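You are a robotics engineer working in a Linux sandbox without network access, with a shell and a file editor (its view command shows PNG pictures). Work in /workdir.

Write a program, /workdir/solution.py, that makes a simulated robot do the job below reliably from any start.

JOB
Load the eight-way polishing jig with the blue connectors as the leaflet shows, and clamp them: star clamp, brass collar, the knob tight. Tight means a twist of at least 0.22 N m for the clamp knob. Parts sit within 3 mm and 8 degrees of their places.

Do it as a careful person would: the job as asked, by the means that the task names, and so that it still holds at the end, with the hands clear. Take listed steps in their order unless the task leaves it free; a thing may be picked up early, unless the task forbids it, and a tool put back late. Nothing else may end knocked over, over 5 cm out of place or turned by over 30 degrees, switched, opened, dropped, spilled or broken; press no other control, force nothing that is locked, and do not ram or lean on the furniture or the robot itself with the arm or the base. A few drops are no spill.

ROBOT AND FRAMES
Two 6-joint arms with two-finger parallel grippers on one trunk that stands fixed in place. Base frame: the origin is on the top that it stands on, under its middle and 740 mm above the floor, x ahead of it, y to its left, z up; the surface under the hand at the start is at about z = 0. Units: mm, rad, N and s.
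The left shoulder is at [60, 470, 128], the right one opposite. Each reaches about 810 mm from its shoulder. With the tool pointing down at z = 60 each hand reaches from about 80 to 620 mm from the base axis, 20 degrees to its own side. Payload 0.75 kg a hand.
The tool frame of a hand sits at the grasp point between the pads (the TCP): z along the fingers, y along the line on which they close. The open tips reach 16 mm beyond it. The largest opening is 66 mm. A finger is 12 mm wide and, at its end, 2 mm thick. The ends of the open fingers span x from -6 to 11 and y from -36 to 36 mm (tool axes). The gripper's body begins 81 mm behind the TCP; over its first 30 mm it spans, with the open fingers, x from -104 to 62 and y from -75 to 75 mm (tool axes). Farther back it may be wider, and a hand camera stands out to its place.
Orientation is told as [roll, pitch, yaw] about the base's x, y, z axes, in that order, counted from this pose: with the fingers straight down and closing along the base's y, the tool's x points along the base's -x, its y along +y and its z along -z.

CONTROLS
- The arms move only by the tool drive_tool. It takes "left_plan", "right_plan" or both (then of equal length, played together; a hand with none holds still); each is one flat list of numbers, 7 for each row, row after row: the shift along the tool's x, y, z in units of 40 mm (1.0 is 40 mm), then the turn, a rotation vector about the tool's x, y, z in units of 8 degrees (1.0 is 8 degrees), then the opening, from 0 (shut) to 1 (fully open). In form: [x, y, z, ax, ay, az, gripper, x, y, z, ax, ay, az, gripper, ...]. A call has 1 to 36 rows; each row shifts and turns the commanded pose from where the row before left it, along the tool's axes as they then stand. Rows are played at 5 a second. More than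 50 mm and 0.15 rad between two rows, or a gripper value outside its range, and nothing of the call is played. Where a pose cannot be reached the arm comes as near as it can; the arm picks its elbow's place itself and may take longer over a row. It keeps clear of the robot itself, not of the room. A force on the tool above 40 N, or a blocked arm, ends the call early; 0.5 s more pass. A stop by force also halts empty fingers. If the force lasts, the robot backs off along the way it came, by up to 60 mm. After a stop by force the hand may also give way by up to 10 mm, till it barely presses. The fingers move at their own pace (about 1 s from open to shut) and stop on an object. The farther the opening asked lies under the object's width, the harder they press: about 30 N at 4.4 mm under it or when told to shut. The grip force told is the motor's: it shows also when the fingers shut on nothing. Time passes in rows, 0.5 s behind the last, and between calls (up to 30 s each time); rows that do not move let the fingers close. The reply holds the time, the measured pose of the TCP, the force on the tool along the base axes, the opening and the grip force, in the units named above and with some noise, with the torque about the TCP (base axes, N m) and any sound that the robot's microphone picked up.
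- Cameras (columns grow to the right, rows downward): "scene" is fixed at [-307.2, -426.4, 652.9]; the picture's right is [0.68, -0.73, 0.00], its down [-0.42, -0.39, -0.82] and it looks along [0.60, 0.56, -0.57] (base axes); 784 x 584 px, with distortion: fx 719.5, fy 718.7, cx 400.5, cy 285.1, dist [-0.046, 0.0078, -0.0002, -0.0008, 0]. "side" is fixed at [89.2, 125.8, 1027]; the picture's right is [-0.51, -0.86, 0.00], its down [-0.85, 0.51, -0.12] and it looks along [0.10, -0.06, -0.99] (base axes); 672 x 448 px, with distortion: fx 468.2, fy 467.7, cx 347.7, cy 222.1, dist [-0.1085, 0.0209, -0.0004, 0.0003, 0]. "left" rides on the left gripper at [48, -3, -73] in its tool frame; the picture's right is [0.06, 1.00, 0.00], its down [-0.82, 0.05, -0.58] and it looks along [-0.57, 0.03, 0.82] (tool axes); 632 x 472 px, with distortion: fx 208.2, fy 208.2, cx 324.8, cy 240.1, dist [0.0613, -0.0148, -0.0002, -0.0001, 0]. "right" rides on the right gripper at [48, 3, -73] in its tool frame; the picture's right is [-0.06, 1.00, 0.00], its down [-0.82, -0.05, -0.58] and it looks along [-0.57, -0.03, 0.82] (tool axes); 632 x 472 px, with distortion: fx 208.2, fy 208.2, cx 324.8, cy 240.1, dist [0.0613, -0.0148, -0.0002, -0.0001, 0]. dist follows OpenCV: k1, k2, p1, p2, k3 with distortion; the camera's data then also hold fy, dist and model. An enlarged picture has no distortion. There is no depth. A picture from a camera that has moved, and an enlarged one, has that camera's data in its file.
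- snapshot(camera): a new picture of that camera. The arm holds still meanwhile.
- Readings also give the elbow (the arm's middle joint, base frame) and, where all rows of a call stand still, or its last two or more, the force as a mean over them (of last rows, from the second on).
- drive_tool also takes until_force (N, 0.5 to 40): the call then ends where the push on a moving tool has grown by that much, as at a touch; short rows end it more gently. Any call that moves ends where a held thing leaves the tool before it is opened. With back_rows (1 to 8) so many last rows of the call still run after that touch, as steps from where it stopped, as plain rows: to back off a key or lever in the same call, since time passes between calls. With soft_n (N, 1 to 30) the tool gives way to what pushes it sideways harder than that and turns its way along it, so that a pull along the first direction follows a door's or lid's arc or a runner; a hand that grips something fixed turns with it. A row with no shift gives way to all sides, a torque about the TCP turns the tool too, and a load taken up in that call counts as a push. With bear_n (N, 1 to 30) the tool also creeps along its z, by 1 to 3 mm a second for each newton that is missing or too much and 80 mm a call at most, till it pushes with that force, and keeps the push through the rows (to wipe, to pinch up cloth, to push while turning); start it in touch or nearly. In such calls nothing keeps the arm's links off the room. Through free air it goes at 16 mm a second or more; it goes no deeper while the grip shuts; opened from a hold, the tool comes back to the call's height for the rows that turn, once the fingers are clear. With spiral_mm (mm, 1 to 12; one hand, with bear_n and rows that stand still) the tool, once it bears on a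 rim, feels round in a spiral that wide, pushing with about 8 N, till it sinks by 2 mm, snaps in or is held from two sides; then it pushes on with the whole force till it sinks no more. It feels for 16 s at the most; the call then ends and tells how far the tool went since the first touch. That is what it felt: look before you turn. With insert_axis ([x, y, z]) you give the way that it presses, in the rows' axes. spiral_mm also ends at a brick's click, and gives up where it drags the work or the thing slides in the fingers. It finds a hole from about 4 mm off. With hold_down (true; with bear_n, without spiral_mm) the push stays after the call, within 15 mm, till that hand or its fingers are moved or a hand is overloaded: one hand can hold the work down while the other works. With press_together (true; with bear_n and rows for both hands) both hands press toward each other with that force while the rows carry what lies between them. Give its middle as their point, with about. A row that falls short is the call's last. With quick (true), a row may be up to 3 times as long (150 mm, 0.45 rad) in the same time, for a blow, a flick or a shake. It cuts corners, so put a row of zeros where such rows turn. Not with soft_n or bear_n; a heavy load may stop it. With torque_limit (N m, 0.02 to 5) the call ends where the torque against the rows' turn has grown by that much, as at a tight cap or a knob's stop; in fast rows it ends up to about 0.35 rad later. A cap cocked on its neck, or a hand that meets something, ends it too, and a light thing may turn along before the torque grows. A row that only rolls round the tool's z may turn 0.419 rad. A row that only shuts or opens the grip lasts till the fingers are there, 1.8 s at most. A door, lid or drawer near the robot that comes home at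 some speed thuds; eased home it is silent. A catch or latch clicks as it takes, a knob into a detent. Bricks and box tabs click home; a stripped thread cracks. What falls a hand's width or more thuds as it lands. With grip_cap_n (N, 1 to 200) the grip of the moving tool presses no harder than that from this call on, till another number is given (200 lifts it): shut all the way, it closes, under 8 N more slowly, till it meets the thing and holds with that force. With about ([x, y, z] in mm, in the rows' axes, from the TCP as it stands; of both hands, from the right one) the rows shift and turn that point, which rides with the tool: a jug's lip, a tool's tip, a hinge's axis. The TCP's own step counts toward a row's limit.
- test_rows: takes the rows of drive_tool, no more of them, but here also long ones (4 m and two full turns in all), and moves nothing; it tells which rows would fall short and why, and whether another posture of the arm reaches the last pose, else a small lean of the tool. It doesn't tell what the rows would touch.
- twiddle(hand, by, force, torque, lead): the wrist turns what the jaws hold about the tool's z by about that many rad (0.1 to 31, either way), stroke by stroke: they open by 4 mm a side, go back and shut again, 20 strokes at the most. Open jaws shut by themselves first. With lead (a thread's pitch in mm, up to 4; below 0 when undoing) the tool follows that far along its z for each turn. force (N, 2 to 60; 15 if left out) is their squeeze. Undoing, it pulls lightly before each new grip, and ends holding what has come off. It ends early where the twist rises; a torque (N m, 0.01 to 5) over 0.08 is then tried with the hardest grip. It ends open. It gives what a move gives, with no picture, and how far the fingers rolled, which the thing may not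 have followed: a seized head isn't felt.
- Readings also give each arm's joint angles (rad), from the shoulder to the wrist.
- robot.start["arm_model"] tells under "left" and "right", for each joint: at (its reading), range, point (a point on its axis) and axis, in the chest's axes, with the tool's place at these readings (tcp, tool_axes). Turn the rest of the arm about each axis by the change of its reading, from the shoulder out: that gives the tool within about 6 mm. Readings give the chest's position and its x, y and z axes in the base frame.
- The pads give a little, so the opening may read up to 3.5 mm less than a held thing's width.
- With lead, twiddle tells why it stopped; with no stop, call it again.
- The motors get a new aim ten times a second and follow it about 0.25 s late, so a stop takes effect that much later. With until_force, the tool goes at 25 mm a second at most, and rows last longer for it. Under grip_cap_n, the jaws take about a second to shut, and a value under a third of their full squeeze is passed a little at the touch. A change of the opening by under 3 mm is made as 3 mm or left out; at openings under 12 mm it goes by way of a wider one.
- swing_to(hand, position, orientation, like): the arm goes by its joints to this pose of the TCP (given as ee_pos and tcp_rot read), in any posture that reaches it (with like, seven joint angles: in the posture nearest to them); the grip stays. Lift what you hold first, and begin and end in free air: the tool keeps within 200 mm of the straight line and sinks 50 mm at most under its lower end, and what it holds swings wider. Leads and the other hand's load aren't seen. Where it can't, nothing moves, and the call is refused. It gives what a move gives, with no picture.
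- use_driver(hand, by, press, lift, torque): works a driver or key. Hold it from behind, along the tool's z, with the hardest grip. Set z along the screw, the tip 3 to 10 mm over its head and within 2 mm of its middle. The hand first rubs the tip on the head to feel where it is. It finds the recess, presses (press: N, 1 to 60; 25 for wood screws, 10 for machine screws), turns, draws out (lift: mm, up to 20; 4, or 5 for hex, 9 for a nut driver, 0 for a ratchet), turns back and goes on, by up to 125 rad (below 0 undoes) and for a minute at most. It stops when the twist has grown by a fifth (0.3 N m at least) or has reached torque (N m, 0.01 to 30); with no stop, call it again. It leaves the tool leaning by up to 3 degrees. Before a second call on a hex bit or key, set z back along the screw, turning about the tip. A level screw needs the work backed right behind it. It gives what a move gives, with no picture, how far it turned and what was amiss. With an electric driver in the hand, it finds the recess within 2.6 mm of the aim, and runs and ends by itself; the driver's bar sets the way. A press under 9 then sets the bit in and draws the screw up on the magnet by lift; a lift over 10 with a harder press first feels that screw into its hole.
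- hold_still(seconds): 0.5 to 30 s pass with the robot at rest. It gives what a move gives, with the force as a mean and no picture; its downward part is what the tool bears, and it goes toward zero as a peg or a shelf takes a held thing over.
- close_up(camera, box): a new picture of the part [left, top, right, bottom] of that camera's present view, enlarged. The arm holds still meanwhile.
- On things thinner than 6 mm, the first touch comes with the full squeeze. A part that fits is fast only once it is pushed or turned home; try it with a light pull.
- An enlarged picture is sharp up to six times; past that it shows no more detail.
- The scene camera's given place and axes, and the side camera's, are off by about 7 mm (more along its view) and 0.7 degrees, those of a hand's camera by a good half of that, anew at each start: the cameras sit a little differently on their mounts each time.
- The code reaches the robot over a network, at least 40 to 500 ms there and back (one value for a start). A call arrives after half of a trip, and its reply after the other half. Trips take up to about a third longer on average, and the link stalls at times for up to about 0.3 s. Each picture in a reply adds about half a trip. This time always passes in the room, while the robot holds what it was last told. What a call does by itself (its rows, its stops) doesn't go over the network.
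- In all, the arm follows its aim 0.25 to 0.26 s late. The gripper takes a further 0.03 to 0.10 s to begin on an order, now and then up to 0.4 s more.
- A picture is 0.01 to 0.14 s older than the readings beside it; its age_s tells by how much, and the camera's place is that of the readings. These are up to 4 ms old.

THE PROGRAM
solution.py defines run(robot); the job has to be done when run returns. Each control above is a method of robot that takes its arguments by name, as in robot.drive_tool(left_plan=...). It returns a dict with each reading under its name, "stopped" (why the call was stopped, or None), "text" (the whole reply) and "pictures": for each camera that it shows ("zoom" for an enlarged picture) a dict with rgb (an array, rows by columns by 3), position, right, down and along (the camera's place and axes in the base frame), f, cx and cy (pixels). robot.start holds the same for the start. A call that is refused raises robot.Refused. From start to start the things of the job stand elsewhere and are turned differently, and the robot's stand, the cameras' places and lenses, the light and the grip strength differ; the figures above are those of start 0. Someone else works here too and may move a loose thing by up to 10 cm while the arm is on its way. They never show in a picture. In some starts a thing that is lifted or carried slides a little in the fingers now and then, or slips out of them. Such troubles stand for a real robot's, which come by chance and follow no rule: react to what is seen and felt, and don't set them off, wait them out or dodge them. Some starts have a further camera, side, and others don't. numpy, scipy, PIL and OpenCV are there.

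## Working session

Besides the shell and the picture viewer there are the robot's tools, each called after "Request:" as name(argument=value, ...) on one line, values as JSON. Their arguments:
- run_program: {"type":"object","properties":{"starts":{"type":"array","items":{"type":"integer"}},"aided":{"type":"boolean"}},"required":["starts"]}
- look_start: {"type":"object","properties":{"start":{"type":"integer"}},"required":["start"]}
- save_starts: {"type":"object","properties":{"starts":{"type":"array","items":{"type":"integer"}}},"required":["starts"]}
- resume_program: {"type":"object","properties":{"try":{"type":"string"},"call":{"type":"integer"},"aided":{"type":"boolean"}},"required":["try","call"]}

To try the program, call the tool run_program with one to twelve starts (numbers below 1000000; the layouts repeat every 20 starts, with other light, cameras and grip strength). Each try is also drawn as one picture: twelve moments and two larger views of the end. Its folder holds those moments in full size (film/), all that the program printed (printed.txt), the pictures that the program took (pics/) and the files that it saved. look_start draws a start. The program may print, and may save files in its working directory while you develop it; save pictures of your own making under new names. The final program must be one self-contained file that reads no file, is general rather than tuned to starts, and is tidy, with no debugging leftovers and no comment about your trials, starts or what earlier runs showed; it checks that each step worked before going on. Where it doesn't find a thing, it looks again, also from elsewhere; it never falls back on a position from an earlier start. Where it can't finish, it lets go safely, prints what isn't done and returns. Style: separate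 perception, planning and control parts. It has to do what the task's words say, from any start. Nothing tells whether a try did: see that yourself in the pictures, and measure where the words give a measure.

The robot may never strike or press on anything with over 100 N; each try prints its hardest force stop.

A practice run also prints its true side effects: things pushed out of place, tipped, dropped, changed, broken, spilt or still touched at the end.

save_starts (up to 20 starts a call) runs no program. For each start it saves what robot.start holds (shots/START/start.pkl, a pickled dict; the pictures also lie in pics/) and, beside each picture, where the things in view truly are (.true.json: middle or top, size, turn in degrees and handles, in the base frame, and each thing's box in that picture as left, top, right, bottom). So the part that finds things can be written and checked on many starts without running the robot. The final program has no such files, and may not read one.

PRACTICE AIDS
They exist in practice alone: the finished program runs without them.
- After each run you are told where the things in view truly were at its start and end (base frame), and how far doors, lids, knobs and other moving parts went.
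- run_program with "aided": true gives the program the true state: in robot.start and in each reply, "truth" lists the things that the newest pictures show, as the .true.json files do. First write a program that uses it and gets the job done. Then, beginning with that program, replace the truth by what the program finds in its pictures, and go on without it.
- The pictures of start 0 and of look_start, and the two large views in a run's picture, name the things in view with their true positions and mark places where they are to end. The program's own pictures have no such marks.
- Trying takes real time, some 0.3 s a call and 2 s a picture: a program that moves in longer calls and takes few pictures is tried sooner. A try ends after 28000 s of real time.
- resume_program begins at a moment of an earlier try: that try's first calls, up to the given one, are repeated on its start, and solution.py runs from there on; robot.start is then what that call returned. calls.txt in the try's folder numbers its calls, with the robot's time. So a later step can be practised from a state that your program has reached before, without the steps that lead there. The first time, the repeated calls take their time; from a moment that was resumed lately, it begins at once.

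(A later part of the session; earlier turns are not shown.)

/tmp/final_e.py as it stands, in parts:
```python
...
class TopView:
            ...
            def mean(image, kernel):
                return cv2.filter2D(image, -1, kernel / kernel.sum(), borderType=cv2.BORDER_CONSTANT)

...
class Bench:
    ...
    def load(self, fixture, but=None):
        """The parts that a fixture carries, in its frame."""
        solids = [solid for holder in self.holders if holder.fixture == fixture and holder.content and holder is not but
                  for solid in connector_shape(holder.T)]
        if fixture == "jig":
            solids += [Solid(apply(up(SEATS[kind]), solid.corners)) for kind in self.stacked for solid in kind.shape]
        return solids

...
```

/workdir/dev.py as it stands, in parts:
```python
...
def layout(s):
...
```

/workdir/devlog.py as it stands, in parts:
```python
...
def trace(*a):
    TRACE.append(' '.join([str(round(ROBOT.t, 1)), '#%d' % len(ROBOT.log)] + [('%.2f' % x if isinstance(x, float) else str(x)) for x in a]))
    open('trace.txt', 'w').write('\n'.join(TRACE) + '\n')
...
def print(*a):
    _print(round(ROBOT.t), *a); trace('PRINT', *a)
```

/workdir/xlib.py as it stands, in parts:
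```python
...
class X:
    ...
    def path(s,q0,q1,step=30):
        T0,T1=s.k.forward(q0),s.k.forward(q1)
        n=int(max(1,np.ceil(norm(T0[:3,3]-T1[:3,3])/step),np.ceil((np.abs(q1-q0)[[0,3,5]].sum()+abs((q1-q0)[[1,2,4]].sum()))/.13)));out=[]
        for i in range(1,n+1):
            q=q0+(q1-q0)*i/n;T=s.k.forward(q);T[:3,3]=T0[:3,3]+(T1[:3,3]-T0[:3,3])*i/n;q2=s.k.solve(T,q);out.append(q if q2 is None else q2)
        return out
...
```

View /workdir/runs/042_start162/film.png

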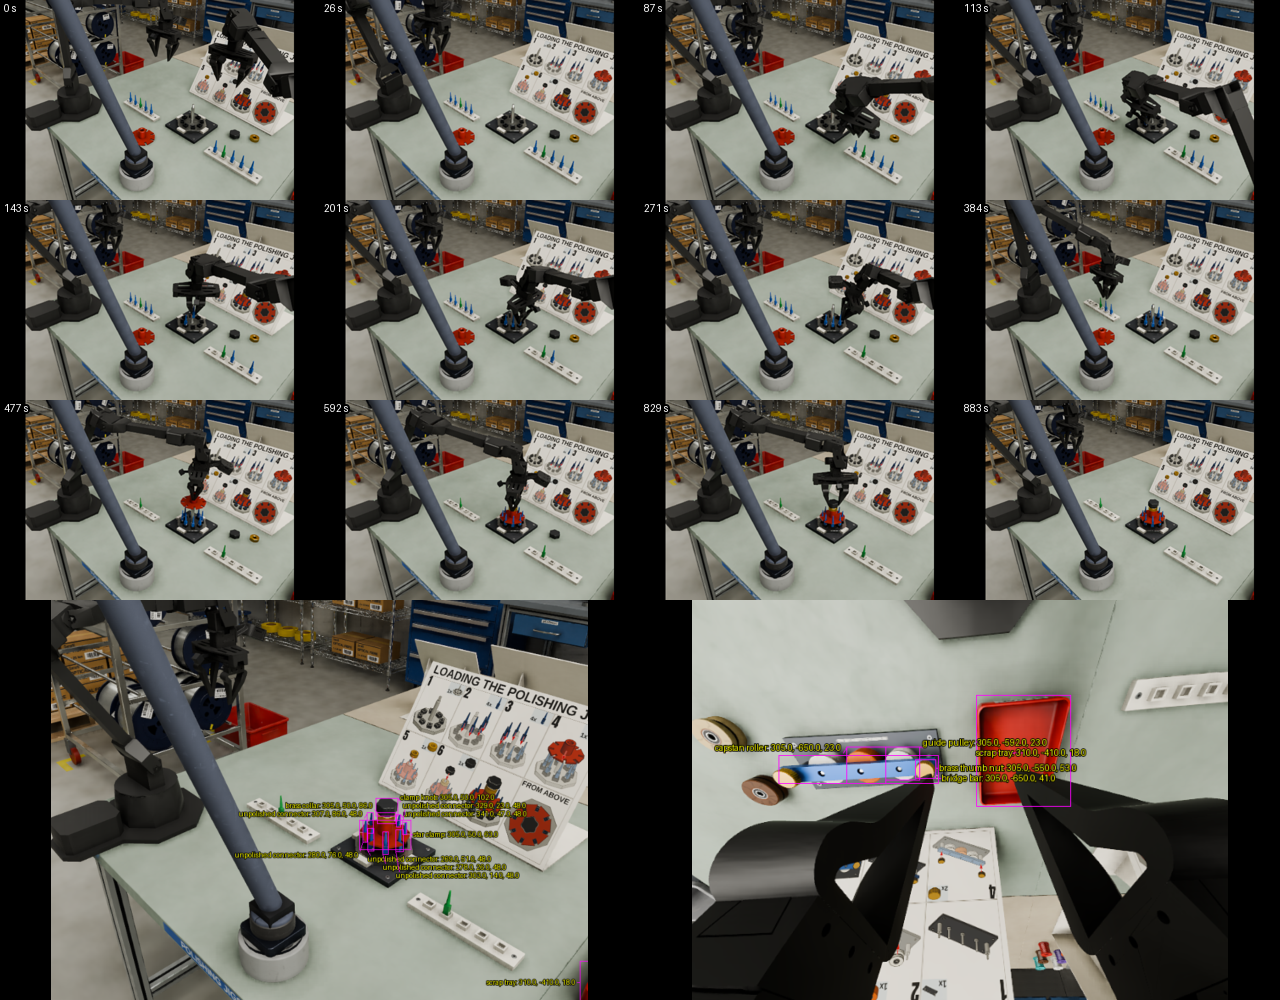

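```bash
cd /workdir && cat > drag.py <<'E'
import pickle,glob,sys,numpy as np
from dev import layout
np.set_printoptions(linewidth=200,suppress=True,precision=1)
for d in sorted(sum([glob.glob(f'runs/{a}*') for a in sys.argv[2:]],[])):
    try: s,log=pickle.load(open(d+'/log.pkl','rb'))
    except Exception: continue
    jx,jy,_=layout(int(d.split('start')[1]))['jig']
    L=open(d+'/trace.txt').read().split('\n')
    tw=[int(l.split()[1][1:]) for l in L if ' twist ' in l and 'PRINT' not in l]
    e=[int(l.split()[1][1:]) for l in L if 'stroke ended' in l]
    if not tw or not e: continue
    h='left' if 'left_plan' in log[e[0]-1][1] else 'right'
    def st(k):
        r=log[k-1][2]; t=r.get('truth') or []
        T={x['name'][:5]:x for x in t if 'thumb' not in x['name']}
        cs=[x for x in t if 'unpol' in x['name'] and np.hypot(x['centre'][0]-jx,x['centre'][1]-jy)<45]
        C=np.array([x['centre'][:2] for x in cs])-[jx,jy]
        a=np.round(np.arctan2(C[:,1],C[:,0])/(np.pi/4))*np.pi/4
        tang=((C-36*np.c_[np.cos(a),np.sin(a)])*np.c_[-np.sin(a),np.cos(a)]).sum(1)
        return dict(tang=tang.mean(),tilts=[x['tilt'] for x in cs],knob=T['clamp']['yaw'],collar=T.get('brass',{}).get('yaw',np.nan),star=T['star ']['yaw'],jig=T['eight']['yaw'],F=np.array(r[h+'_force']),M=np.array(r[h+'_wrist_torque']),z=T['star ']['foot_top_z'],jt=T['eight']['tilt'])
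    try: S=[st(k) for k in [e[0]-3,e[0]]+tw]
    except Exception as x: print(d,'--',repr(x)); continue
    w=lambda a:(a+180)%360-180
    if sys.argv[1]=='v':
        print(d)
        for x in S: print('  tang %.2f'%x['tang'],x['tilts'],'knob',w(x['knob']-S[1]['knob']),'collar',w(x['collar']-S[1]['collar']),'star',w(x['star']-S[1]['star']),'jig',x['jig'],x['F'],x['M'].round(2).tolist(),x['z'])
    else:
        x=S[-1]; print(d[5:],h[0],'tang %.1f %.1f %.1f'%(S[0]['tang'],S[1]['tang'],x['tang']),'tilt',max(x['tilts']),'knob',w(x['knob']-S[1]['knob']),'collar',w(x['collar']-S[1]['collar']),'F',np.mean([y['F'] for y in S[2:]],0),'Mmax %.2f'%max(log[k][2][h+'_wrist_torque'][2] for k in range(e[0],tw[-1])))
E
python3 drag.py s 027 028 029 032 034 038 039 040 041; python3 drag.py v 041 040
```

```text
runs/027_start63 -- KeyError('left_force')
runs/027_start68 -- KeyError('left_force')
runs/027_start69 -- KeyError('left_force')
027_start71 l tang -0.9 -1.2 -1.8 tilt 3 knob -4.0 collar -1.0 F [-2.1  3.6 -2.9] Mmax 0.45
runs/027_start72 -- KeyError('right_force')
runs/027_start77 -- KeyError('left_force')
runs/028_start80 -- KeyError('right_force')
runs/028_start82 -- KeyError('left_force')
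runs/028_start84 -- KeyError('left_force')
runs/028_start85 -- KeyError('left_force')
runs/028_start86 -- KeyError('left_force')
runs/028_start87 -- KeyError('left_force')
runs/028_start90 -- KeyError('right_force')
runs/028_start93 -- KeyError('left_force')
runs/028_start95 -- KeyError('left_force')
runs/028_start96 -- KeyError('left_force')
runs/028_start98 -- KeyError('left_force')
runs/028_start99 -- KeyError('left_force')
runs/029_start100 -- KeyError('right_force')
runs/029_start106 -- KeyError('left_force')
runs/032_start86 -- KeyError('left_force')
runs/034_start131 -- KeyError('left_force')
runs/034_start141 -- KeyError('right_force')
runs/038_start140 -- KeyError('right_force')
runs/038_start145 -- KeyError('left_force')
runs/038_start159 -- KeyError('left_force')
runs/039_start143 -- KeyError('left_force')
runs/040_start143 -- KeyError('left_force')
runs/041_start143 -- KeyError('left_force')
runs/040_start143 -- KeyError('left_force')
runs/041_start143 -- KeyError('left_force')
```

```bash
cd /workdir && python3 - <<'E'
s=open('drag.py').read()
s=s.replace("[e[0]-3,e[0]]+tw","[e[0]-1,e[0]]+tw").replace("max(log[k][2][h+'_wrist_torque'][2]","max(log[k][2].get(h+'_wrist_torque',[0,0,0])[2]")
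open('drag.py','w').write(s)
E
python3 drag.py s 027 028 029 032 034 038 039 040 041; python3 drag.py v 041 040
```

```text
027_start63 l tang -0.8 0.9 -1.0 tilt 1 knob -5.0 collar -3.0 F [-0.1  0.4  0.2] Mmax 0.59
027_start68 l tang -0.9 -0.9 -0.9 tilt 2 knob -3.0 collar 0.0 F [ 3.3 -7.   4.1] Mmax 0.44
027_start69 l tang -0.6 1.0 -0.9 tilt 2 knob -5.0 collar -3.0 F [-0.3 -0.  -0.8] Mmax 0.54
027_start71 l tang -1.1 -1.2 -1.8 tilt 3 knob -4.0 collar -1.0 F [-2.1  3.6 -2.9] Mmax 0.45
027_start72 r tang -0.7 -1.1 -0.9 tilt 1 knob -4.0 collar 0.0 F [-0.1 -1.3  0.3] Mmax 0.49
027_start77 l tang -0.7 -0.7 -0.9 tilt 1 knob -1.0 collar 0.0 F [-2.4  2.8 -2.4] Mmax 0.41
028_start80 r tang -0.9 -0.9 -0.9 tilt 1 knob -4.0 collar 0.0 F [4.2 7.9 4.1] Mmax 0.48
028_start82 l tang -1.0 -0.8 -1.6 tilt 3 knob -5.0 collar -2.0 F [ 2.4 -5.4  3.6] Mmax 0.42
028_start84 l tang -0.5 -1.1 -1.2 tilt 3 knob -4.0 collar -1.0 F [-1.5  0.6  0.8] Mmax 0.58
028_start85 l tang -0.5 -1.2 -1.0 tilt 2 knob -4.0 collar -1.0 F [ 0.2 -1.9  1.5] Mmax 0.46
028_start86 l tang -1.3 0.0 -2.2 tilt 4 knob -7.0 collar -3.0 F [-1.7  1.1 -1.1] Mmax 0.44
028_start87 l tang -0.6 -0.7 -0.6 tilt 2 knob -7.0 collar 0.0 F [-0.4 -1.   0.5] Mmax 0.45
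028_start90 r tang -0.6 -0.9 -0.9 tilt 1 knob -3.0 collar 0.0 F [-1.8 -5.2 -0.2] Mmax 0.46
028_start93 l tang -0.4 -0.9 -0.7 tilt 2 knob -4.0 collar 0.0 F [ 0.4 -1.4  1.4] Mmax 0.49
028_start95 l tang -0.7 0.0 -0.9 tilt 1 knob -5.0 collar -2.0 F [ 3.6 -6.9  3.7] Mmax 0.44
028_start96 l tang -0.8 -0.9 -0.9 tilt 2 knob -4.0 collar 0.0 F [ 1.2 -3.   1.9] Mmax 0.52
028_start98 l tang -0.4 0.1 -0.7 tilt 2 knob -4.0 collar -1.0 F [-3.9  5.1 -0.6] Mmax 0.53
028_start99 l tang -0.6 -1.0 -0.9 tilt 2 knob -10.0 collar 0.0 F [ 0.1 -1.5 -0.6] Mmax 0.45
029_start100 r tang -0.3 0.0 -0.9 tilt 1 knob -4.0 collar -1.0 F [-0.5 -2.4 -0.3] Mmax 0.42
029_start106 l tang -0.5 -1.2 -0.9 tilt 1 knob -4.0 collar 0.0 F [-0.4 -0.  -0.6] Mmax 0.47
032_start86 l tang -0.0 0.1 -0.6 tilt 2 knob -14.0 collar -1.0 F [ 0.1 -1.3 -0.7] Mmax 0.45
034_start131 l tang -0.3 -0.6 -0.8 tilt 2 knob -11.0 collar 0.0 F [-3.3  5.5  0. ] Mmax 0.48
034_start141 r tang -0.6 -1.3 -1.4 tilt 1 knob -4.0 collar 0.0 F [1.  1.  2.1] Mmax 0.42
038_start140 r tang -0.9 -0.9 -0.9 tilt 1 knob -2.0 collar 0.0 F [3.  5.  2.7] Mmax 0.40
038_start145 l tang -0.9 -0.4 -1.0 tilt 1 knob -14.0 collar -1.0 F [ 0.9 -1.9  0.5] Mmax 0.49
038_start159 l tang -0.9 -1.2 -1.1 tilt 1 knob -4.0 collar 0.0 F [-1.9  2.5 -0.1] Mmax 0.40
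039_start143 l tang -0.9 -0.9 -1.1 tilt 1 knob -4.0 collar 0.0 F [-0.3 -0.4  0.8] Mmax 0.49
040_start143 l tang -0.6 -0.9 -0.9 tilt 1 knob -5.0 collar 0.0 F [ 0.2 -0.6  1.1] Mmax 0.43
041_start143 l tang -1.2 -1.3 -2.3 tilt 5 knob -9.0 collar -1.0 F [-0.  -0.1  1.4] Mmax 0.45
runs/040_start143
  tang -0.64 [0, 1, 0, 0, 0, 1, 1, 1] knob 25.0 collar 1.0 star 1.0 jig -91.0 [-2.4  3.   0.3] [-0.01, -0.22, 0.11] [46.0, 80.0]
  tang -0.94 [0, 1, 0, 1, 0, 1, 1, 1] knob 0.0 collar 0.0 star 0.0 jig -92.0 [-1.   3.1 -0.1] [0.09, -0.08, -0.27] [46.0, 80.0]
  tang -0.94 [0, 1, 0, 1, 0, 1, 1, 1] knob 0.0 collar 0.0 star 0.0 jig -92.0 [ 3.7 -6.2  4.4] [0.5, 0.44, 0.05] [46.0, 80.0]
  tang -0.94 [0, 1, 0, 1, 0, 1, 1, 1] knob 0.0 collar 0.0 star 0.0 jig -92.0 [-0.7  1.5  0.1] [-0.15, 0.19, 0.22] [46.0, 80.0]
  tang -0.94 [0, 1, 0, 1, 0, 1, 1, 1] knob -2.0 collar 0.0 star 0.0 jig -92.0 [ 2.4 -4.   2. ] [0.52, 0.26, 0.2] [46.0, 80.0]
  tang -0.94 [0, 1, 0, 1, 0, 1, 1, 1] knob -3.0 collar 0.0 star 0.0 jig -92.0 [-1.2  2.2 -0.6] [-0.24, 0.11, 0.29] [46.0, 80.0]
  tang -0.94 [0, 1, 0, 1, 0, 1, 1, 1] knob -4.0 collar 0.0 star 0.0 jig -92.0 [-1.4  0.1  1.2] [0.01, -0.22, 0.25] [46.0, 80.0]
  tang -0.94 [0, 1, 0, 1, 0, 1, 1, 1] knob -5.0 collar 0.0 star 0.0 jig -92.0 [-1.8  2.7 -0.4] [-0.47, -0.18, 0.29] [46.0, 80.0]
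runs/041_start143
  tang -1.16 [1, 0, 0, 0, 2, 0, 0, 1] knob 43.0 collar 0.0 star 0.0 jig -92.0 [ 2.1 -4.8  2.4] [0.23, -0.09, 0.15] [46.0, 80.0]
  tang -1.28 [1, 0, 0, 0, 3, 0, 0, 1] knob 0.0 collar 0.0 star 0.0 jig -92.0 [-1.5  3.8  0.5] [0.08, -0.22, -0.21] [45.0, 80.0]
  tang -1.28 [1, 0, 0, 0, 3, 0, 0, 1] knob 1.0 collar 0.0 star 0.0 jig -92.0 [ 2.7 -4.2  4.5] [0.48, 0.33, -0.03] [45.0, 80.0]
  tang -1.49 [2, 0, 0, 0, 3, 0, 0, 1] knob 0.0 collar 0.0 star 0.0 jig -92.0 [ 2.1 -4.9  3.6] [0.31, 0.05, 0.16] [45.0, 80.0]
  tang -1.76 [2, 1, 0, 1, 4, 0, 0, 2] knob -2.0 collar -1.0 star -1.0 jig -92.0 [-1.1  3.8  0. ] [-0.35, 0.02, 0.27] [45.0, 80.0]
  tang -1.88 [3, 0, 0, 1, 4, 1, 0, 3] knob -3.0 collar -1.0 star -1.0 jig -92.0 [-2.1  3.1  0. ] [-0.37, 0.0, 0.27] [45.0, 80.0]
  tang -2.01 [3, 0, 0, 1, 5, 1, 0, 3] knob -5.0 collar -1.0 star -2.0 jig -92.0 [ 1.1 -2.6  3.1] [0.18, -0.06, 0.2] [45.0, 80.0]
  tang -2.10 [3, 0, 0, 1, 5, 1, 0, 4] knob -6.0 collar -1.0 star -2.0 jig -92.0 [-1.3  2.1 -0.5] [-0.43, -0.05, 0.33] [45.0, 80.0]
  tang -2.31 [3, 0, 0, 1, 5, 1, 0, 4] knob -8.0 collar -1.0 star -2.0 jig -92.0 [-0.5 -0.5  0.8] [0.0, -0.1, 0.24] [45.0, 80.0]
  tang -2.31 [3, 0, 0, 1, 5, 1, 0, 4] knob -9.0 collar -1.0 star -2.0 jig -92.0 [-1.3  2.3  0.1] [-0.46, -0.08, 0.36] [45.0, 80.0]
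```

```bash
cd /workdir && cat > drag2.py <<'E'
import pickle,glob,sys,numpy as np
from dev import layout
for d in sorted(sum([glob.glob(f'runs/{a}*') for a in sys.argv[1:]],[])):
    try: s,log=pickle.load(open(d+'/log.pkl','rb'))
    except Exception: continue
    jx,jy,_=layout(int(d.split('start')[1]))['jig']
    L=open(d+'/trace.txt').read().split('\n')
    num=lambda key:[int(l.split()[1][1:]) for l in L if key in l and 'PRINT' not in l]
    if not num(' twist '): continue
    def st(k):
        t=log[k-1][2].get('truth') or []
        T={x['name'][:5]:x for x in t if 'thumb' not in x['name']}
        cs=[x for x in t if 'unpol' in x['name'] and np.hypot(x['centre'][0]-jx,x['centre'][1]-jy)<45]
        if len(cs)<6: return '   --    '
        C=np.array([x['centre'][:2] for x in cs])-[jx,jy]
        a=np.round(np.arctan2(C[:,1],C[:,0])/(np.pi/4))*np.pi/4
        tang=((C-36*np.c_[np.cos(a),np.sin(a)])*np.c_[-np.sin(a),np.cos(a)]).sum(1)
        return '%4.1f t%d z%d'%(tang.mean(),max(x['tilt'] for x in cs),T['star ']['foot_top_z'][0]-40 if 'star ' in T else 0)
    ks=[num('sits star')[0]-1,num('sits brass')[0]-1,num('first stroke')[-1]]+[k for k in num(' stroke ') if k>num('first stroke')[-1]][1::2]+[num(' twist ')[-1]]
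    print(d[5:].ljust(13),' | '.join(st(k) for k in ks))
E
python3 drag2.py 027 028 029 032 034 038 039 040 041
```

```text
027_start63    0.1 t0 z6 | -0.0 t1 z6 | -0.5 t1 z6 | -0.7 t0 z6 | -0.7 t0 z6 | -0.8 t1 z6 | -1.0 t1 z5
027_start68   -0.1 t0 z6 |  0.1 t0 z6 | -0.3 t1 z6 | -0.8 t1 z6 | -0.8 t0 z6 | -0.8 t1 z6 | -0.9 t2 z5
027_start69    0.1 t0 z6 |  0.2 t1 z6 | -0.1 t0 z6 | -0.7 t0 z6 | -0.9 t0 z6 | -0.7 t1 z6 | -0.9 t2 z5
027_start71    0.1 t1 z6 | -0.1 t1 z6 | -0.1 t0 z6 | -0.3 t0 z6 | -0.4 t0 z6 | -0.9 t2 z6 | -1.8 t3 z6
027_start72   -0.1 t1 z6 | -0.1 t1 z6 | -0.2 t0 z6 | -0.2 t0 z6 | -0.4 t0 z6 | -0.7 t0 z6 | -0.9 t1 z5
027_start77   -0.2 t0 z6 | -0.2 t1 z6 | -0.1 t0 z6 | -0.7 t0 z6 | -0.8 t0 z6 | -0.7 t0 z6 | -0.9 t1 z5
028_start80    0.3 t0 z6 |  0.1 t1 z6 | -0.1 t0 z6 |  0.1 t0 z6 |  0.0 t0 z6 | -0.9 t0 z6 | -0.9 t1 z5
028_start82    0.1 t1 z6 |  0.0 t1 z6 | -0.2 t1 z6 | -0.3 t1 z6 | -0.5 t1 z6 | -1.0 t2 z6 | -1.6 t3 z5
028_start84    0.2 t1 z6 |  0.2 t1 z6 | -0.3 t1 z6 | -0.4 t0 z6 | -0.5 t0 z6 | -0.4 t1 z6 | -1.2 t3 z5
028_start85   -0.3 t0 z6 | -0.2 t0 z6 | -0.5 t0 z6 | -0.6 t0 z6 | -0.5 t0 z6 | -0.5 t1 z6 | -1.0 t2 z5
028_start86    0.0 t2 z6 | -0.2 t1 z6 | -0.2 t0 z6 | -0.4 t0 z6 | -0.5 t0 z6 | -1.5 t2 z6 | -2.2 t4 z5
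028_start87    0.0 t0 z6 |  0.1 t1 z6 | -0.2 t1 z6 | -0.7 t0 z6 | -0.7 t0 z6 | -0.8 t1 z6 | -0.6 t2 z5
028_start90    0.2 t0 z6 |  0.2 t1 z6 |  0.1 t1 z6 |  0.1 t0 z6 | -0.5 t0 z6 | -0.6 t1 z6 | -0.9 t1 z5
028_start93    0.1 t1 z6 |  0.0 t1 z6 | -0.1 t1 z6 | -0.4 t0 z6 | -0.7 t0 z6 | -0.5 t1 z6 | -0.7 t2 z5
028_start95    0.0 t0 z6 |  0.0 t1 z6 | -0.4 t0 z6 | -0.5 t0 z6 | -0.3 t0 z6 | -0.7 t1 z6 | -0.9 t1 z5
028_start96    0.1 t1 z6 |  0.2 t1 z6 | -0.6 t0 z6 | -0.2 t0 z6 | -0.5 t0 z6 | -0.9 t1 z6 | -0.9 t2 z5
028_start98    0.1 t1 z6 |  0.2 t1 z6 |  0.3 t1 z6 | -0.2 t0 z6 | -0.2 t0 z6 | -0.4 t1 z6 | -0.7 t2 z5
028_start99   -0.1 t0 z6 | -0.1 t1 z6 | -0.2 t1 z6 | -0.3 t0 z6 | -0.7 t0 z6 | -0.6 t1 z6 | -0.9 t2 z5
029_start100   0.0 t1 z6 |  0.1 t1 z6 | -0.2 t1 z6 | -0.5 t0 z6 | -0.1 t0 z6 | -0.5 t1 z6 | -0.9 t1 z5
029_start106   0.3 t0 z6 |  0.3 t1 z6 |  0.0 t0 z6 | -0.3 t0 z6 | -0.2 t0 z6 | -0.5 t1 z6 | -0.9 t1 z5
032_start86    0.2 t1 z6 |  0.2 t1 z6 |  0.0 t1 z6 |  0.0 t1 z6 | -0.2 t0 z6 |  0.1 t1 z6 | -0.6 t2 z5
034_start131  -0.1 t0 z6 | -0.1 t0 z6 | -0.3 t0 z6 | -0.5 t0 z6 | -0.6 t0 z6 | -0.6 t1 z6 | -0.8 t2 z5
034_start141   0.3 t0 z6 |  0.4 t1 z6 | -0.3 t1 z6 | -0.4 t0 z6 | -0.6 t0 z6 | -0.7 t1 z6 | -1.4 t1 z6
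038_start140   0.5 t1 z6 |  0.6 t1 z6 |  0.1 t0 z6 | -0.9 t0 z6 | -0.9 t0 z6 | -0.9 t1 z6 | -0.9 t1 z5
038_start145   0.0 t0 z6 |  0.0 t0 z6 | -0.3 t1 z6 | -0.7 t1 z6 | -0.9 t0 z6 | -0.9 t1 z6 | -1.0 t1 z6
038_start159  -0.2 t1 z6 | -0.4 t1 z6 | -0.3 t0 z6 | -0.4 t0 z6 | -0.9 t0 z6 | -0.9 t1 z6 | -1.1 t1 z6
039_start143  -0.6 t1 z6 | -0.5 t1 z6 | -0.6 t1 z6 | -0.9 t1 z6 | -0.9 t0 z6 | -1.1 t1 z6 | -1.1 t1 z6
040_start143  -0.3 t1 z6 | -0.2 t1 z6 |  0.0 t0 z6 | -0.3 t0 z6 | -0.5 t0 z6 | -0.7 t1 z6 | -0.9 t1 z6
041_start143  -0.3 t0 z6 | -0.3 t0 z6 | -0.3 t0 z6 | -0.9 t0 z6 | -0.9 t0 z6 | -1.2 t2 z6 | -2.3 t5 z5
```

```bash
cd /workdir && cmp solution.py /tmp/final_e.py && echo same
```

```text
same
```

Request:
run_program(starts=[160,161,163,165,168,170,174,179], aided=false)

```text
start 160: the program ran to its end; ended at 886 s after 527 calls; force stops 0; side effects: none; picture: runs/043_start160/film.png
truly, at the start (base frame, mm): unpolished connector middle [240.0, 279.0, 36.0], turned -90.0 degrees; unpolished connector middle [240.0, 247.0, 36.0], turned -90.0 degrees; unpolished connector middle [240.0, 183.0, 36.0], turned -90.0 degrees; unpolished connector middle [240.0, 151.0, 36.0], turned -90.0 degrees; unpolished connector middle [240.0, -151.0, 36.0], turned -90.0 degrees; unpolished connector middle [240.0, -215.0, 36.0], turned -90.0 degrees; unpolished connector middle [240.0, -247.0, 36.0], turned -90.0 degrees; unpolished connector middle [240.0, -279.0, 36.0], turned -90.0 degrees; star clamp middle [344.0, 327.0, 17.0], turned 115.0 degrees; brass collar middle [387.0, -94.0, 6.0], turned -49.0 degrees; clamp knob middle [314.0, -292.0, 10.0], turned 58.0 degrees; eight-way polishing jig middle [305.0, 0.0, 56.0], turned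 -90.0 degrees; unpolished connector middle [240.0, -183.0, 36.0], turned -90.0 degrees; unpolished connector middle [240.0, 215.0, 36.0], turned -90.0 degrees; leaflet middle [574.0, 79.0, 133.0], turned -100.0 degrees; scrap tray middle [310.0, -460.0, 18.0], turned -90.0 degrees
truly, at the end (base frame, mm): unpolished connector middle [332.0, 24.0, 48.0], turned 132.0 degrees; unpolished connector middle [281.0, 27.0, 48.0], turned -138.0 degrees; unpolished connector middle [307.0, 36.0, 48.0], turned 178.0 degrees; unpolished connector middle [269.0, 3.0, 48.0], turned -92.0 degrees; unpolished connector middle [278.0, -24.0, 48.0], turned -47.0 degrees; unpolished connector middle [303.0, -36.0, 48.0], turned -3.0 degrees; unpolished connector middle [329.0, -27.0, 48.0], turned 42.0 degrees; unpolished connector middle [341.0, -2.0, 48.0], turned 87.0 degrees; star clamp middle [305.0, 0.0, 63.0], turned 87.0 degrees; brass collar middle [305.0, 0.0, 86.0], turned 94.0 degrees; clamp knob middle [305.0, 0.0, 102.0], turned -104.0 degrees; brass thumb nut middle [305.0, -600.0, 53.0], turned -90.0 degrees; scrap tray middle [310.0, -460.0, 18.0], turned -90.0 degrees; guide pulley middle [305.0, -642.0, 23.0], turned -90.0 degrees; bridge bar middle [305.0, -700.0, 41.0], turned -90.0 degrees; capstan roller middle [305.0, -700.0, 23.0], turned -90.0 degrees
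The knob took a twist of 0.32 N m.
Done: eight connectors loaded; star clamp, collar and knob on; the knob tight.

start 161: the program ran to its end; ended at 867 s after 514 calls; force stops 0; side effects: none; picture: runs/043_start161/film.png
truly, at the start (base frame, mm): unpolished connector middle [190.0, 279.0, 36.0], turned -90.0 degrees; unpolished connector middle [190.0, 247.0, 36.0], turned -90.0 degrees; unpolished connector middle [190.0, 183.0, 36.0], turned -90.0 degrees; unpolished connector middle [190.0, 151.0, 36.0], turned -90.0 degrees; unpolished connector middle [190.0, -151.0, 36.0], turned -90.0 degrees; unpolished connector middle [190.0, -215.0, 36.0], turned -90.0 degrees; unpolished connector middle [190.0, -247.0, 36.0], turned -90.0 degrees; unpolished connector middle [190.0, -279.0, 36.0], turned -90.0 degrees; star clamp middle [44.0, 319.0, 17.0], turned 122.0 degrees; brass collar middle [263.0, -235.0, 6.0], turned -140.0 degrees; clamp knob middle [309.0, -172.0, 10.0], turned -51.0 degrees; unpolished connector middle [190.0, 215.0, 36.0], turned -90.0 degrees; eight-way polishing jig middle [255.0, 0.0, 56.0], turned -90.0 degrees; leaflet middle [538.0, -72.0, 133.0], turned -96.0 degrees; unpolished connector middle [190.0, -183.0, 36.0], turned -90.0 degrees; scrap tray middle [260.0, -460.0, 18.0], turned -90.0 degrees
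truly, at the end (base frame, mm): unpolished connector middle [281.0, 25.0, 48.0], turned 133.0 degrees; unpolished connector middle [256.0, 36.0, 48.0], turned 178.0 degrees; unpolished connector middle [230.0, 26.0, 48.0], turned -137.0 degrees; unpolished connector middle [219.0, 1.0, 48.0], turned -92.0 degrees; unpolished connector middle [229.0, -24.0, 48.0], turned -47.0 degrees; unpolished connector middle [254.0, -36.0, 48.0], turned 178.0 degrees; unpolished connector middle [291.0, -1.0, 48.0], turned 88.0 degrees; unpolished connector middle [280.0, -26.0, 48.0], turned 43.0 degrees; star clamp middle [255.0, 0.0, 63.0], turned 133.0 degrees; brass collar middle [256.0, 0.0, 86.0], turned -113.0 degrees; clamp knob middle [255.0, 0.0, 102.0], turned 153.0 degrees; brass thumb nut middle [255.0, -600.0, 53.0], turned -90.0 degrees; scrap tray middle [260.0, -460.0, 18.0], turned -90.0 degrees; guide pulley middle [255.0, -642.0, 23.0], turned -90.0 degrees; bridge bar middle [255.0, -700.0, 41.0], turned -90.0 degrees; capstan roller middle [255.0, -700.0, 23.0], turned -90.0 degrees
The knob took a twist of 0.36 N m.
Done: eight connectors loaded; star clamp, collar and knob on; the knob tight.

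start 163: the program ran to its end; ended at 982 s after 575 calls; force stops 0; side effects: none; picture: runs/043_start163/film.png
truly, at the start (base frame, mm): unpolished connector middle [190.0, 379.0, 36.0], turned -90.0 degrees; unpolished connector middle [190.0, 347.0, 36.0], turned -90.0 degrees; unpolished connector middle [190.0, 283.0, 36.0], turned -90.0 degrees; unpolished connector middle [190.0, 251.0, 36.0], turned -90.0 degrees; unpolished connector middle [190.0, -51.0, 36.0], turned -90.0 degrees; unpolished connector middle [190.0, -115.0, 36.0], turned -90.0 degrees; unpolished connector middle [190.0, -147.0, 36.0], turned -90.0 degrees; unpolished connector middle [190.0, -179.0, 36.0], turned -90.0 degrees; star clamp middle [315.0, 236.0, 17.0], turned -152.0 degrees; brass collar middle [63.0, -189.0, 6.0], turned -80.0 degrees; clamp knob middle [347.0, -131.0, 10.0], turned 103.0 degrees; eight-way polishing jig middle [255.0, 100.0, 56.0], turned -90.0 degrees; unpolished connector middle [190.0, -83.0, 36.0], turned -90.0 degrees; leaflet middle [551.0, 86.0, 133.0], turned -91.0 degrees; unpolished connector middle [190.0, 315.0, 36.0], turned -90.0 degrees; scrap tray middle [260.0, -360.0, 18.0], turned -90.0 degrees
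truly, at the end (base frame, mm): unpolished connector middle [291.0, 100.0, 48.0], turned -92.0 degrees; unpolished connector middle [281.0, 125.0, 48.0], turned -47.0 degrees; unpolished connector middle [219.0, 102.0, 48.0], turned 88.0 degrees; unpolished connector middle [256.0, 136.0, 48.0], turned 178.0 degrees; unpolished connector middle [230.0, 126.0, 48.0], turned -137.0 degrees; unpolished connector middle [229.0, 76.0, 48.0], turned -47.0 degrees; unpolished connector middle [254.0, 64.0, 48.0], turned -2.0 degrees; unpolished connector middle [279.0, 74.0, 48.0], turned 43.0 degrees; star clamp middle [255.0, 100.0, 63.0], turned 178.0 degrees; brass collar middle [255.0, 100.0, 86.0], turned -93.0 degrees; clamp knob middle [255.0, 100.0, 102.0], turned -113.0 degrees; brass thumb nut middle [255.0, -500.0, 53.0], turned -90.0 degrees; guide pulley middle [255.0, -542.0, 23.0], turned -90.0 degrees; bridge bar middle [255.0, -600.0, 41.0], turned -90.0 degrees; capstan roller middle [255.0, -600.0, 23.0], turned -90.0 degrees; guide head plate middle [255.0, -600.0, 27.0], turned -90.0 degrees
The knob took a twist of 0.35 N m.
Done: eight connectors loaded; star clamp, collar and knob on; the knob tight.

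start 165: the program ran to its end; ended at 877 s after 513 calls; force stops 0; side effects: none; picture: runs/043_start165/film.png
truly, at the start (base frame, mm): unpolished connector middle [240.0, 429.0, 36.0], turned -90.0 degrees; unpolished connector middle [240.0, 397.0, 36.0], turned -90.0 degrees; unpolished connector middle [240.0, 333.0, 36.0], turned -90.0 degrees; unpolished connector middle [240.0, 301.0, 36.0], turned -90.0 degrees; unpolished connector middle [240.0, -1.0, 36.0], turned -90.0 degrees; unpolished connector middle [240.0, -65.0, 36.0], turned -90.0 degrees; unpolished connector middle [240.0, -97.0, 36.0], turned -90.0 degrees; unpolished connector middle [240.0, -129.0, 36.0], turned -90.0 degrees; star clamp middle [108.0, 135.0, 17.0], turned 39.0 degrees; brass collar middle [325.0, -167.0, 6.0], turned -162.0 degrees; clamp knob middle [164.0, 22.0, 10.0], turned -100.0 degrees; brass thumb nut middle [305.0, -450.0, 53.0], turned -90.0 degrees; guide pulley middle [305.0, -492.0, 23.0], turned -90.0 degrees; bridge bar middle [305.0, -550.0, 41.0], turned -90.0 degrees; capstan roller middle [305.0, -550.0, 23.0], turned -90.0 degrees; leaflet middle [569.0, -550.0, 133.0], turned -90.0 degrees
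truly, at the end (base frame, mm): unpolished connector middle [341.0, 149.0, 48.0], turned 88.0 degrees; unpolished connector middle [306.0, 186.0, 48.0], turned 178.0 degrees; unpolished connector middle [280.0, 176.0, 48.0], turned -137.0 degrees; unpolished connector middle [269.0, 151.0, 48.0], turned 88.0 degrees; unpolished connector middle [330.0, 124.0, 48.0], turned -137.0 degrees; unpolished connector middle [331.0, 174.0, 48.0], turned 134.0 degrees; unpolished connector middle [279.0, 125.0, 48.0], turned -47.0 degrees; unpolished connector middle [304.0, 114.0, 48.0], turned -2.0 degrees; star clamp middle [305.0, 150.0, 63.0], turned 88.0 degrees; brass collar middle [305.0, 150.0, 86.0], turned -164.0 degrees; clamp knob middle [305.0, 150.0, 102.0], turned 99.0 degrees; brass thumb nut middle [305.0, -450.0, 53.0], turned -90.0 degrees; bridge bar middle [305.0, -550.0, 41.0], turned -90.0 degrees; guide pulley middle [305.0, -492.0, 23.0], turned -90.0 degrees; capstan roller middle [305.0, -550.0, 23.0], turned -90.0 degrees; unpolished connector middle [240.0, 365.0, 36.0], turned -90.0 degrees
The knob took a twist of 0.35 N m.
Done: eight connectors loaded; star clamp, collar and knob on; the knob tight.

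start 168: the program ran to its end; ended at 829 s after 543 calls; force stops 0; side effects: none; picture: runs/043_start168/film.png
truly, at the start (base frame, mm): unpolished connector middle [240.0, 329.0, 36.0], turned -90.0 degrees; unpolished connector middle [240.0, 297.0, 36.0], turned -90.0 degrees; unpolished connector middle [240.0, 233.0, 36.0], turned -90.0 degrees; unpolished connector middle [240.0, 201.0, 36.0], turned -90.0 degrees; unpolished connector middle [240.0, -101.0, 36.0], turned -90.0 degrees; unpolished connector middle [240.0, -165.0, 36.0], turned -90.0 degrees; unpolished connector middle [240.0, -197.0, 36.0], turned -90.0 degrees; unpolished connector middle [240.0, -229.0, 36.0], turned -90.0 degrees; star clamp middle [118.0, 237.0, 17.0], turned -164.0 degrees; brass collar middle [330.0, -211.0, 6.0], turned 138.0 degrees; clamp knob middle [166.0, 80.0, 10.0], turned 171.0 degrees; brass thumb nut middle [305.0, -550.0, 53.0], turned -90.0 degrees; scrap tray middle [310.0, -410.0, 18.0], turned -90.0 degrees; guide pulley middle [305.0, -592.0, 23.0], turned -90.0 degrees; bridge bar middle [305.0, -650.0, 41.0], turned -90.0 degrees; capstan roller middle [305.0, -650.0, 23.0], turned -90.0 degrees
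truly, at the end (base frame, mm): unpolished connector middle [331.0, 74.0, 48.0], turned 132.0 degrees; unpolished connector middle [341.0, 49.0, 48.0], turned -92.0 degrees; unpolished connector middle [306.0, 86.0, 48.0], turned -3.0 degrees; unpolished connector middle [280.0, 77.0, 48.0], turned -137.0 degrees; unpolished connector middle [269.0, 52.0, 48.0], turned -92.0 degrees; unpolished connector middle [329.0, 24.0, 48.0], turned 43.0 degrees; unpolished connector middle [278.0, 27.0, 48.0], turned -48.0 degrees; unpolished connector middle [303.0, 14.0, 48.0], turned -2.0 degrees; star clamp middle [305.0, 50.0, 63.0], turned -138.0 degrees; brass collar middle [305.0, 50.0, 86.0], turned 117.0 degrees; clamp knob middle [305.0, 50.0, 102.0], turned -13.0 degrees; brass thumb nut middle [305.0, -550.0, 53.0], turned -90.0 degrees; scrap tray middle [310.0, -410.0, 18.0], turned -90.0 degrees; guide pulley middle [305.0, -592.0, 23.0], turned -90.0 degrees; bridge bar middle [305.0, -650.0, 41.0], turned -90.0 degrees; capstan roller middle [305.0, -650.0, 23.0], turned -90.0 degrees
Setback: the blue connector is not seen in the right hand
Setback: the brass collar is no longer where it was
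The knob took a twist of 0.33 N m.
Done: eight connectors loaded; star clamp, collar and knob on; the knob tight.

start 170: the program ran to its end; ended at 834 s after 481 calls; force stops 0; side effects: none; picture: runs/043_start170/film.png
truly, at the start (base frame, mm): unpolished connector middle [240.0, 279.0, 36.0], turned -90.0 degrees; unpolished connector middle [240.0, 247.0, 36.0], turned -90.0 degrees; unpolished connector middle [240.0, 183.0, 36.0], turned -90.0 degrees; unpolished connector middle [240.0, 151.0, 36.0], turned -90.0 degrees; unpolished connector middle [240.0, -151.0, 36.0], turned -90.0 degrees; unpolished connector middle [240.0, -215.0, 36.0], turned -90.0 degrees; unpolished connector middle [240.0, -247.0, 36.0], turned -90.0 degrees; unpolished connector middle [240.0, -279.0, 36.0], turned -90.0 degrees; star clamp middle [84.0, 140.0, 17.0], turned 174.0 degrees; brass collar middle [315.0, -97.0, 6.0], turned -153.0 degrees; clamp knob middle [401.0, -157.0, 10.0], turned -161.0 degrees; unpolished connector middle [240.0, -183.0, 36.0], turned -90.0 degrees; unpolished connector middle [240.0, 215.0, 36.0], turned -90.0 degrees; eight-way polishing jig middle [305.0, 0.0, 56.0], turned -90.0 degrees; leaflet middle [596.0, 112.0, 133.0], turned -97.0 degrees; scrap tray middle [310.0, -460.0, 18.0], turned -90.0 degrees
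truly, at the end (base frame, mm): unpolished connector middle [331.0, 25.0, 48.0], turned 133.0 degrees; unpolished connector middle [341.0, -1.0, 48.0], turned 88.0 degrees; unpolished connector middle [306.0, 36.0, 48.0], turned 178.0 degrees; unpolished connector middle [280.0, 26.0, 48.0], turned -137.0 degrees; unpolished connector middle [279.0, -24.0, 48.0], turned -46.0 degrees; unpolished connector middle [269.0, 1.0, 48.0], turned -93.0 degrees; unpolished connector middle [304.0, -36.0, 48.0], turned -2.0 degrees; unpolished connector middle [330.0, -26.0, 48.0], turned 43.0 degrees; star clamp middle [305.0, 0.0, 63.0], turned 133.0 degrees; brass collar middle [305.0, 0.0, 86.0], turned -3.0 degrees; clamp knob middle [305.0, 0.0, 102.0], turned 24.0 degrees; brass thumb nut middle [305.0, -600.0, 53.0], turned -90.0 degrees; scrap tray middle [310.0, -460.0, 18.0], turned -90.0 degrees; guide pulley middle [305.0, -642.0, 23.0], turned -90.0 degrees; bridge bar middle [305.0, -700.0, 41.0], turned -90.0 degrees; capstan roller middle [305.0, -700.0, 23.0], turned -90.0 degrees
The knob took a twist of 0.33 N m.
Done: eight connectors loaded; star clamp, collar and knob on; the knob tight.

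start 174: the program ran to its end; ended at 816 s after 512 calls; force stops 0; side effects: none; picture: runs/043_start174/film.png
truly, at the start (base frame, mm): unpolished connector middle [240.0, 329.0, 36.0], turned -90.0 degrees; unpolished connector middle [240.0, 297.0, 36.0], turned -90.0 degrees; unpolished connector middle [240.0, 233.0, 36.0], turned -90.0 degrees; unpolished connector middle [240.0, 201.0, 36.0], turned -90.0 degrees; unpolished connector middle [240.0, -101.0, 36.0], turned -90.0 degrees; unpolished connector middle [240.0, -165.0, 36.0], turned -90.0 degrees; unpolished connector middle [240.0, -197.0, 36.0], turned -90.0 degrees; unpolished connector middle [240.0, -229.0, 36.0], turned -90.0 degrees; star clamp middle [69.0, 314.0, 17.0], turned 158.0 degrees; brass collar middle [142.0, -170.0, 6.0], turned 86.0 degrees; clamp knob middle [453.0, -24.0, 10.0], turned 11.0 degrees; eight-way polishing jig middle [305.0, 50.0, 56.0], turned -90.0 degrees; unpolished connector middle [240.0, -133.0, 36.0], turned -90.0 degrees; unpolished connector middle [240.0, 265.0, 36.0], turned -90.0 degrees; leaflet middle [607.0, -16.0, 133.0], turned -94.0 degrees; scrap tray middle [310.0, -410.0, 18.0], turned -90.0 degrees
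truly, at the end (base frame, mm): unpolished connector middle [341.0, 49.0, 48.0], turned 88.0 degrees; unpolished connector middle [331.0, 75.0, 48.0], turned -47.0 degrees; unpolished connector middle [306.0, 86.0, 48.0], turned 178.0 degrees; unpolished connector middle [280.0, 76.0, 48.0], turned -136.0 degrees; unpolished connector middle [269.0, 51.0, 48.0], turned -92.0 degrees; unpolished connector middle [330.0, 24.0, 48.0], turned 44.0 degrees; unpolished connector middle [279.0, 25.0, 48.0], turned -46.0 degrees; unpolished connector middle [304.0, 14.0, 48.0], turned -2.0 degrees; star clamp middle [305.0, 50.0, 63.0], turned 179.0 degrees; brass collar middle [305.0, 50.0, 86.0], turned 119.0 degrees; clamp knob middle [305.0, 50.0, 102.0], turned 170.0 degrees; brass thumb nut middle [305.0, -550.0, 53.0], turned -90.0 degrees; scrap tray middle [310.0, -410.0, 18.0], turned -90.0 degrees; guide pulley middle [305.0, -592.0, 23.0], turned -90.0 degrees; bridge bar middle [305.0, -650.0, 41.0], turned -90.0 degrees; capstan roller middle [305.0, -650.0, 23.0], turned -90.0 degrees
The knob took a twist of 0.33 N m.
Done: eight connectors loaded; star clamp, collar and knob on; the knob tight.

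start 179: the program ran to its end; ended at 759 s after 491 calls; force stops 0; side effects: none; picture: runs/043_start179/film.png
truly, at the start (base frame, mm): unpolished connector middle [190.0, 329.0, 36.0], turned -90.0 degrees; unpolished connector middle [190.0, 297.0, 36.0], turned -90.0 degrees; unpolished connector middle [190.0, 233.0, 36.0], turned -90.0 degrees; unpolished connector middle [190.0, 201.0, 36.0], turned -90.0 degrees; unpolished connector middle [190.0, -101.0, 36.0], turned -90.0 degrees; unpolished connector middle [190.0, -165.0, 36.0], turned -90.0 degrees; unpolished connector middle [190.0, -197.0, 36.0], turned -90.0 degrees; unpolished connector middle [190.0, -229.0, 36.0], turned -90.0 degrees; star clamp middle [293.0, 225.0, 17.0], turned -157.0 degrees; brass collar middle [405.0, 137.0, 6.0], turned 115.0 degrees; clamp knob middle [348.0, -107.0, 10.0], turned 70.0 degrees; eight-way polishing jig middle [255.0, 50.0, 56.0], turned -90.0 degrees; unpolished connector middle [190.0, -133.0, 36.0], turned -90.0 degrees; leaflet middle [558.0, 41.0, 133.0], turned -91.0 degrees; unpolished connector middle [190.0, 265.0, 36.0], turned -90.0 degrees
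truly, at the end (base frame, mm): unpolished connector middle [281.0, 75.0, 48.0], turned -47.0 degrees; unpolished connector middle [291.0, 49.0, 48.0], turned 88.0 degrees; unpolished connector middle [256.0, 86.0, 48.0], turned -2.0 degrees; unpolished connector middle [230.0, 76.0, 48.0], turned -137.0 degrees; unpolished connector middle [219.0, 51.0, 48.0], turned -92.0 degrees; unpolished connector middle [280.0, 24.0, 48.0], turned 43.0 degrees; unpolished connector middle [229.0, 25.0, 48.0], turned -47.0 degrees; unpolished connector middle [254.0, 14.0, 48.0], turned -2.0 degrees; star clamp middle [255.0, 50.0, 63.0], turned 178.0 degrees; brass collar middle [255.0, 50.0, 86.0], turned -136.0 degrees; clamp knob middle [255.0, 50.0, 102.0], turned -162.0 degrees; brass thumb nut middle [255.0, -550.0, 53.0], turned -90.0 degrees; scrap tray middle [260.0, -410.0, 18.0], turned -90.0 degrees; guide pulley middle [255.0, -592.0, 23.0], turned -90.0 degrees; bridge bar middle [255.0, -650.0, 41.0], turned -90.0 degrees; capstan roller middle [255.0, -650.0, 23.0], turned -90.0 degrees
Setback: the star clamp is no longer where it was
The knob took a twist of 0.36 N m.
Done: eight connectors loaded; star clamp, collar and knob on; the knob tight.
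```

```bash
cd /workdir; head -5 runs/043_start168/calls.txt; awk '{print $0}' runs/043_start168/calls.txt | grep -n -B1 "swing_to" | grep -A1 close_up | head; ls runs/043_start168/pics | wc -l; ls runs/043_start168/pics | head -5
```

```text
1 3.9 s drive_tool
2 8.7 s drive_tool
3 8.8 s close_up
4 9.2 s snapshot
5 12.1 s drive_tool
153-153 234.4 s close_up
154:154 235.3 s swing_to
--
540-540 821.1 s close_up
541:541 822.3 s swing_to
464
000_left.json
000_left.png
000_right.json
000_right.png
000_scene.json
```

```bash
cd /workdir && sed -n 138,185p runs/043_start168/calls.txt | tr '\n' ';'; python3 - <<'E'
import glob,os,cv2,numpy as np
d='runs/043_start168'
calls=[l.split() for l in open(d+'/calls.txt')]
pc=[int(c[0]) for c in calls if c[3] in('snapshot','close_up')]
files=[f for f in sorted(glob.glob(d+'/pics/*.png'),key=lambda f:int(os.path.basename(f).split('_')[0])) if not os.path.basename(f).startswith('000')]
print(len(pc),len(files))
files=files[len(files)-len(pc):]
M=dict(zip(pc,files))
sel=[k for k in pc if 144<=k<=170]
print([(k,os.path.basename(M[k])) for k in sel])
ims=[]
for k in sel[:12]:
    im=cv2.resize((255*(cv2.imread(M[k])/255)**.75).astype(np.uint8),(420,314)); cv2.putText(im,str(k),(2,16),0,.6,(0,255,255),2); ims.append(im)
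ims+=[ims[0]*0]*(-len(ims)%4)
cv2.imwrite('/tmp/m.png',np.vstack([np.hstack(ims[i:i+4]) for i in range(0,len(ims),4)]))
E
```

```text
138 212.4 s snapshot;139 213.3 s swing_to;140 214.7 s drive_tool;141 217.5 s drive_tool;142 217.5 s snapshot;143 217.7 s close_up;144 225.6 s drive_tool;145 225.6 s snapshot;146 225.8 s snapshot;147 228.2 s drive_tool;148 228.3 s snapshot;149 230.4 s drive_tool;150 230.5 s snapshot;151 232.2 s drive_tool;152 234.4 s drive_tool;153 234.4 s close_up;154 235.3 s swing_to;155 239.7 s drive_tool;156 247.6 s drive_tool;157 249.4 s drive_tool;158 249.5 s close_up;159 249.6 s snapshot;160 252.1 s drive_tool;161 252.2 s snapshot;162 254.3 s drive_tool;163 254.3 s snapshot;164 256.4 s drive_tool;165 256.5 s snapshot;166 258.6 s drive_tool;167 258.6 s snapshot;168 258.8 s close_up;169 261.7 s drive_tool;170 261.7 s snapshot;171 262.6 s swing_to;172 263.8 s drive_tool;173 266.7 s drive_tool;174 266.8 s snapshot;175 266.9 s close_up;176 273.2 s drive_tool;177 278.3 s drive_tool;178 278.4 s snapshot;179 280.6 s drive_tool;180 280.6 s snapshot;181 280.8 s snapshot;182 283.0 s drive_tool;183 283.1 s snapshot;184 285.2 s drive_tool;185 285.3 s snapshot;228 228
[(145, '169_right.png'), (146, '170_right.png'), (148, '172_right.png'), (150, '174_right.png'), (153, '177_zoom.png'), (158, '183_zoom.png'), (159, '184_right.png'), (161, '186_right.png'), (163, '189_right.png'), (165, '191_right.png'), (167, '193_right.png'), (168, '194_zoom.png'), (170, '196_right.png')]
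```

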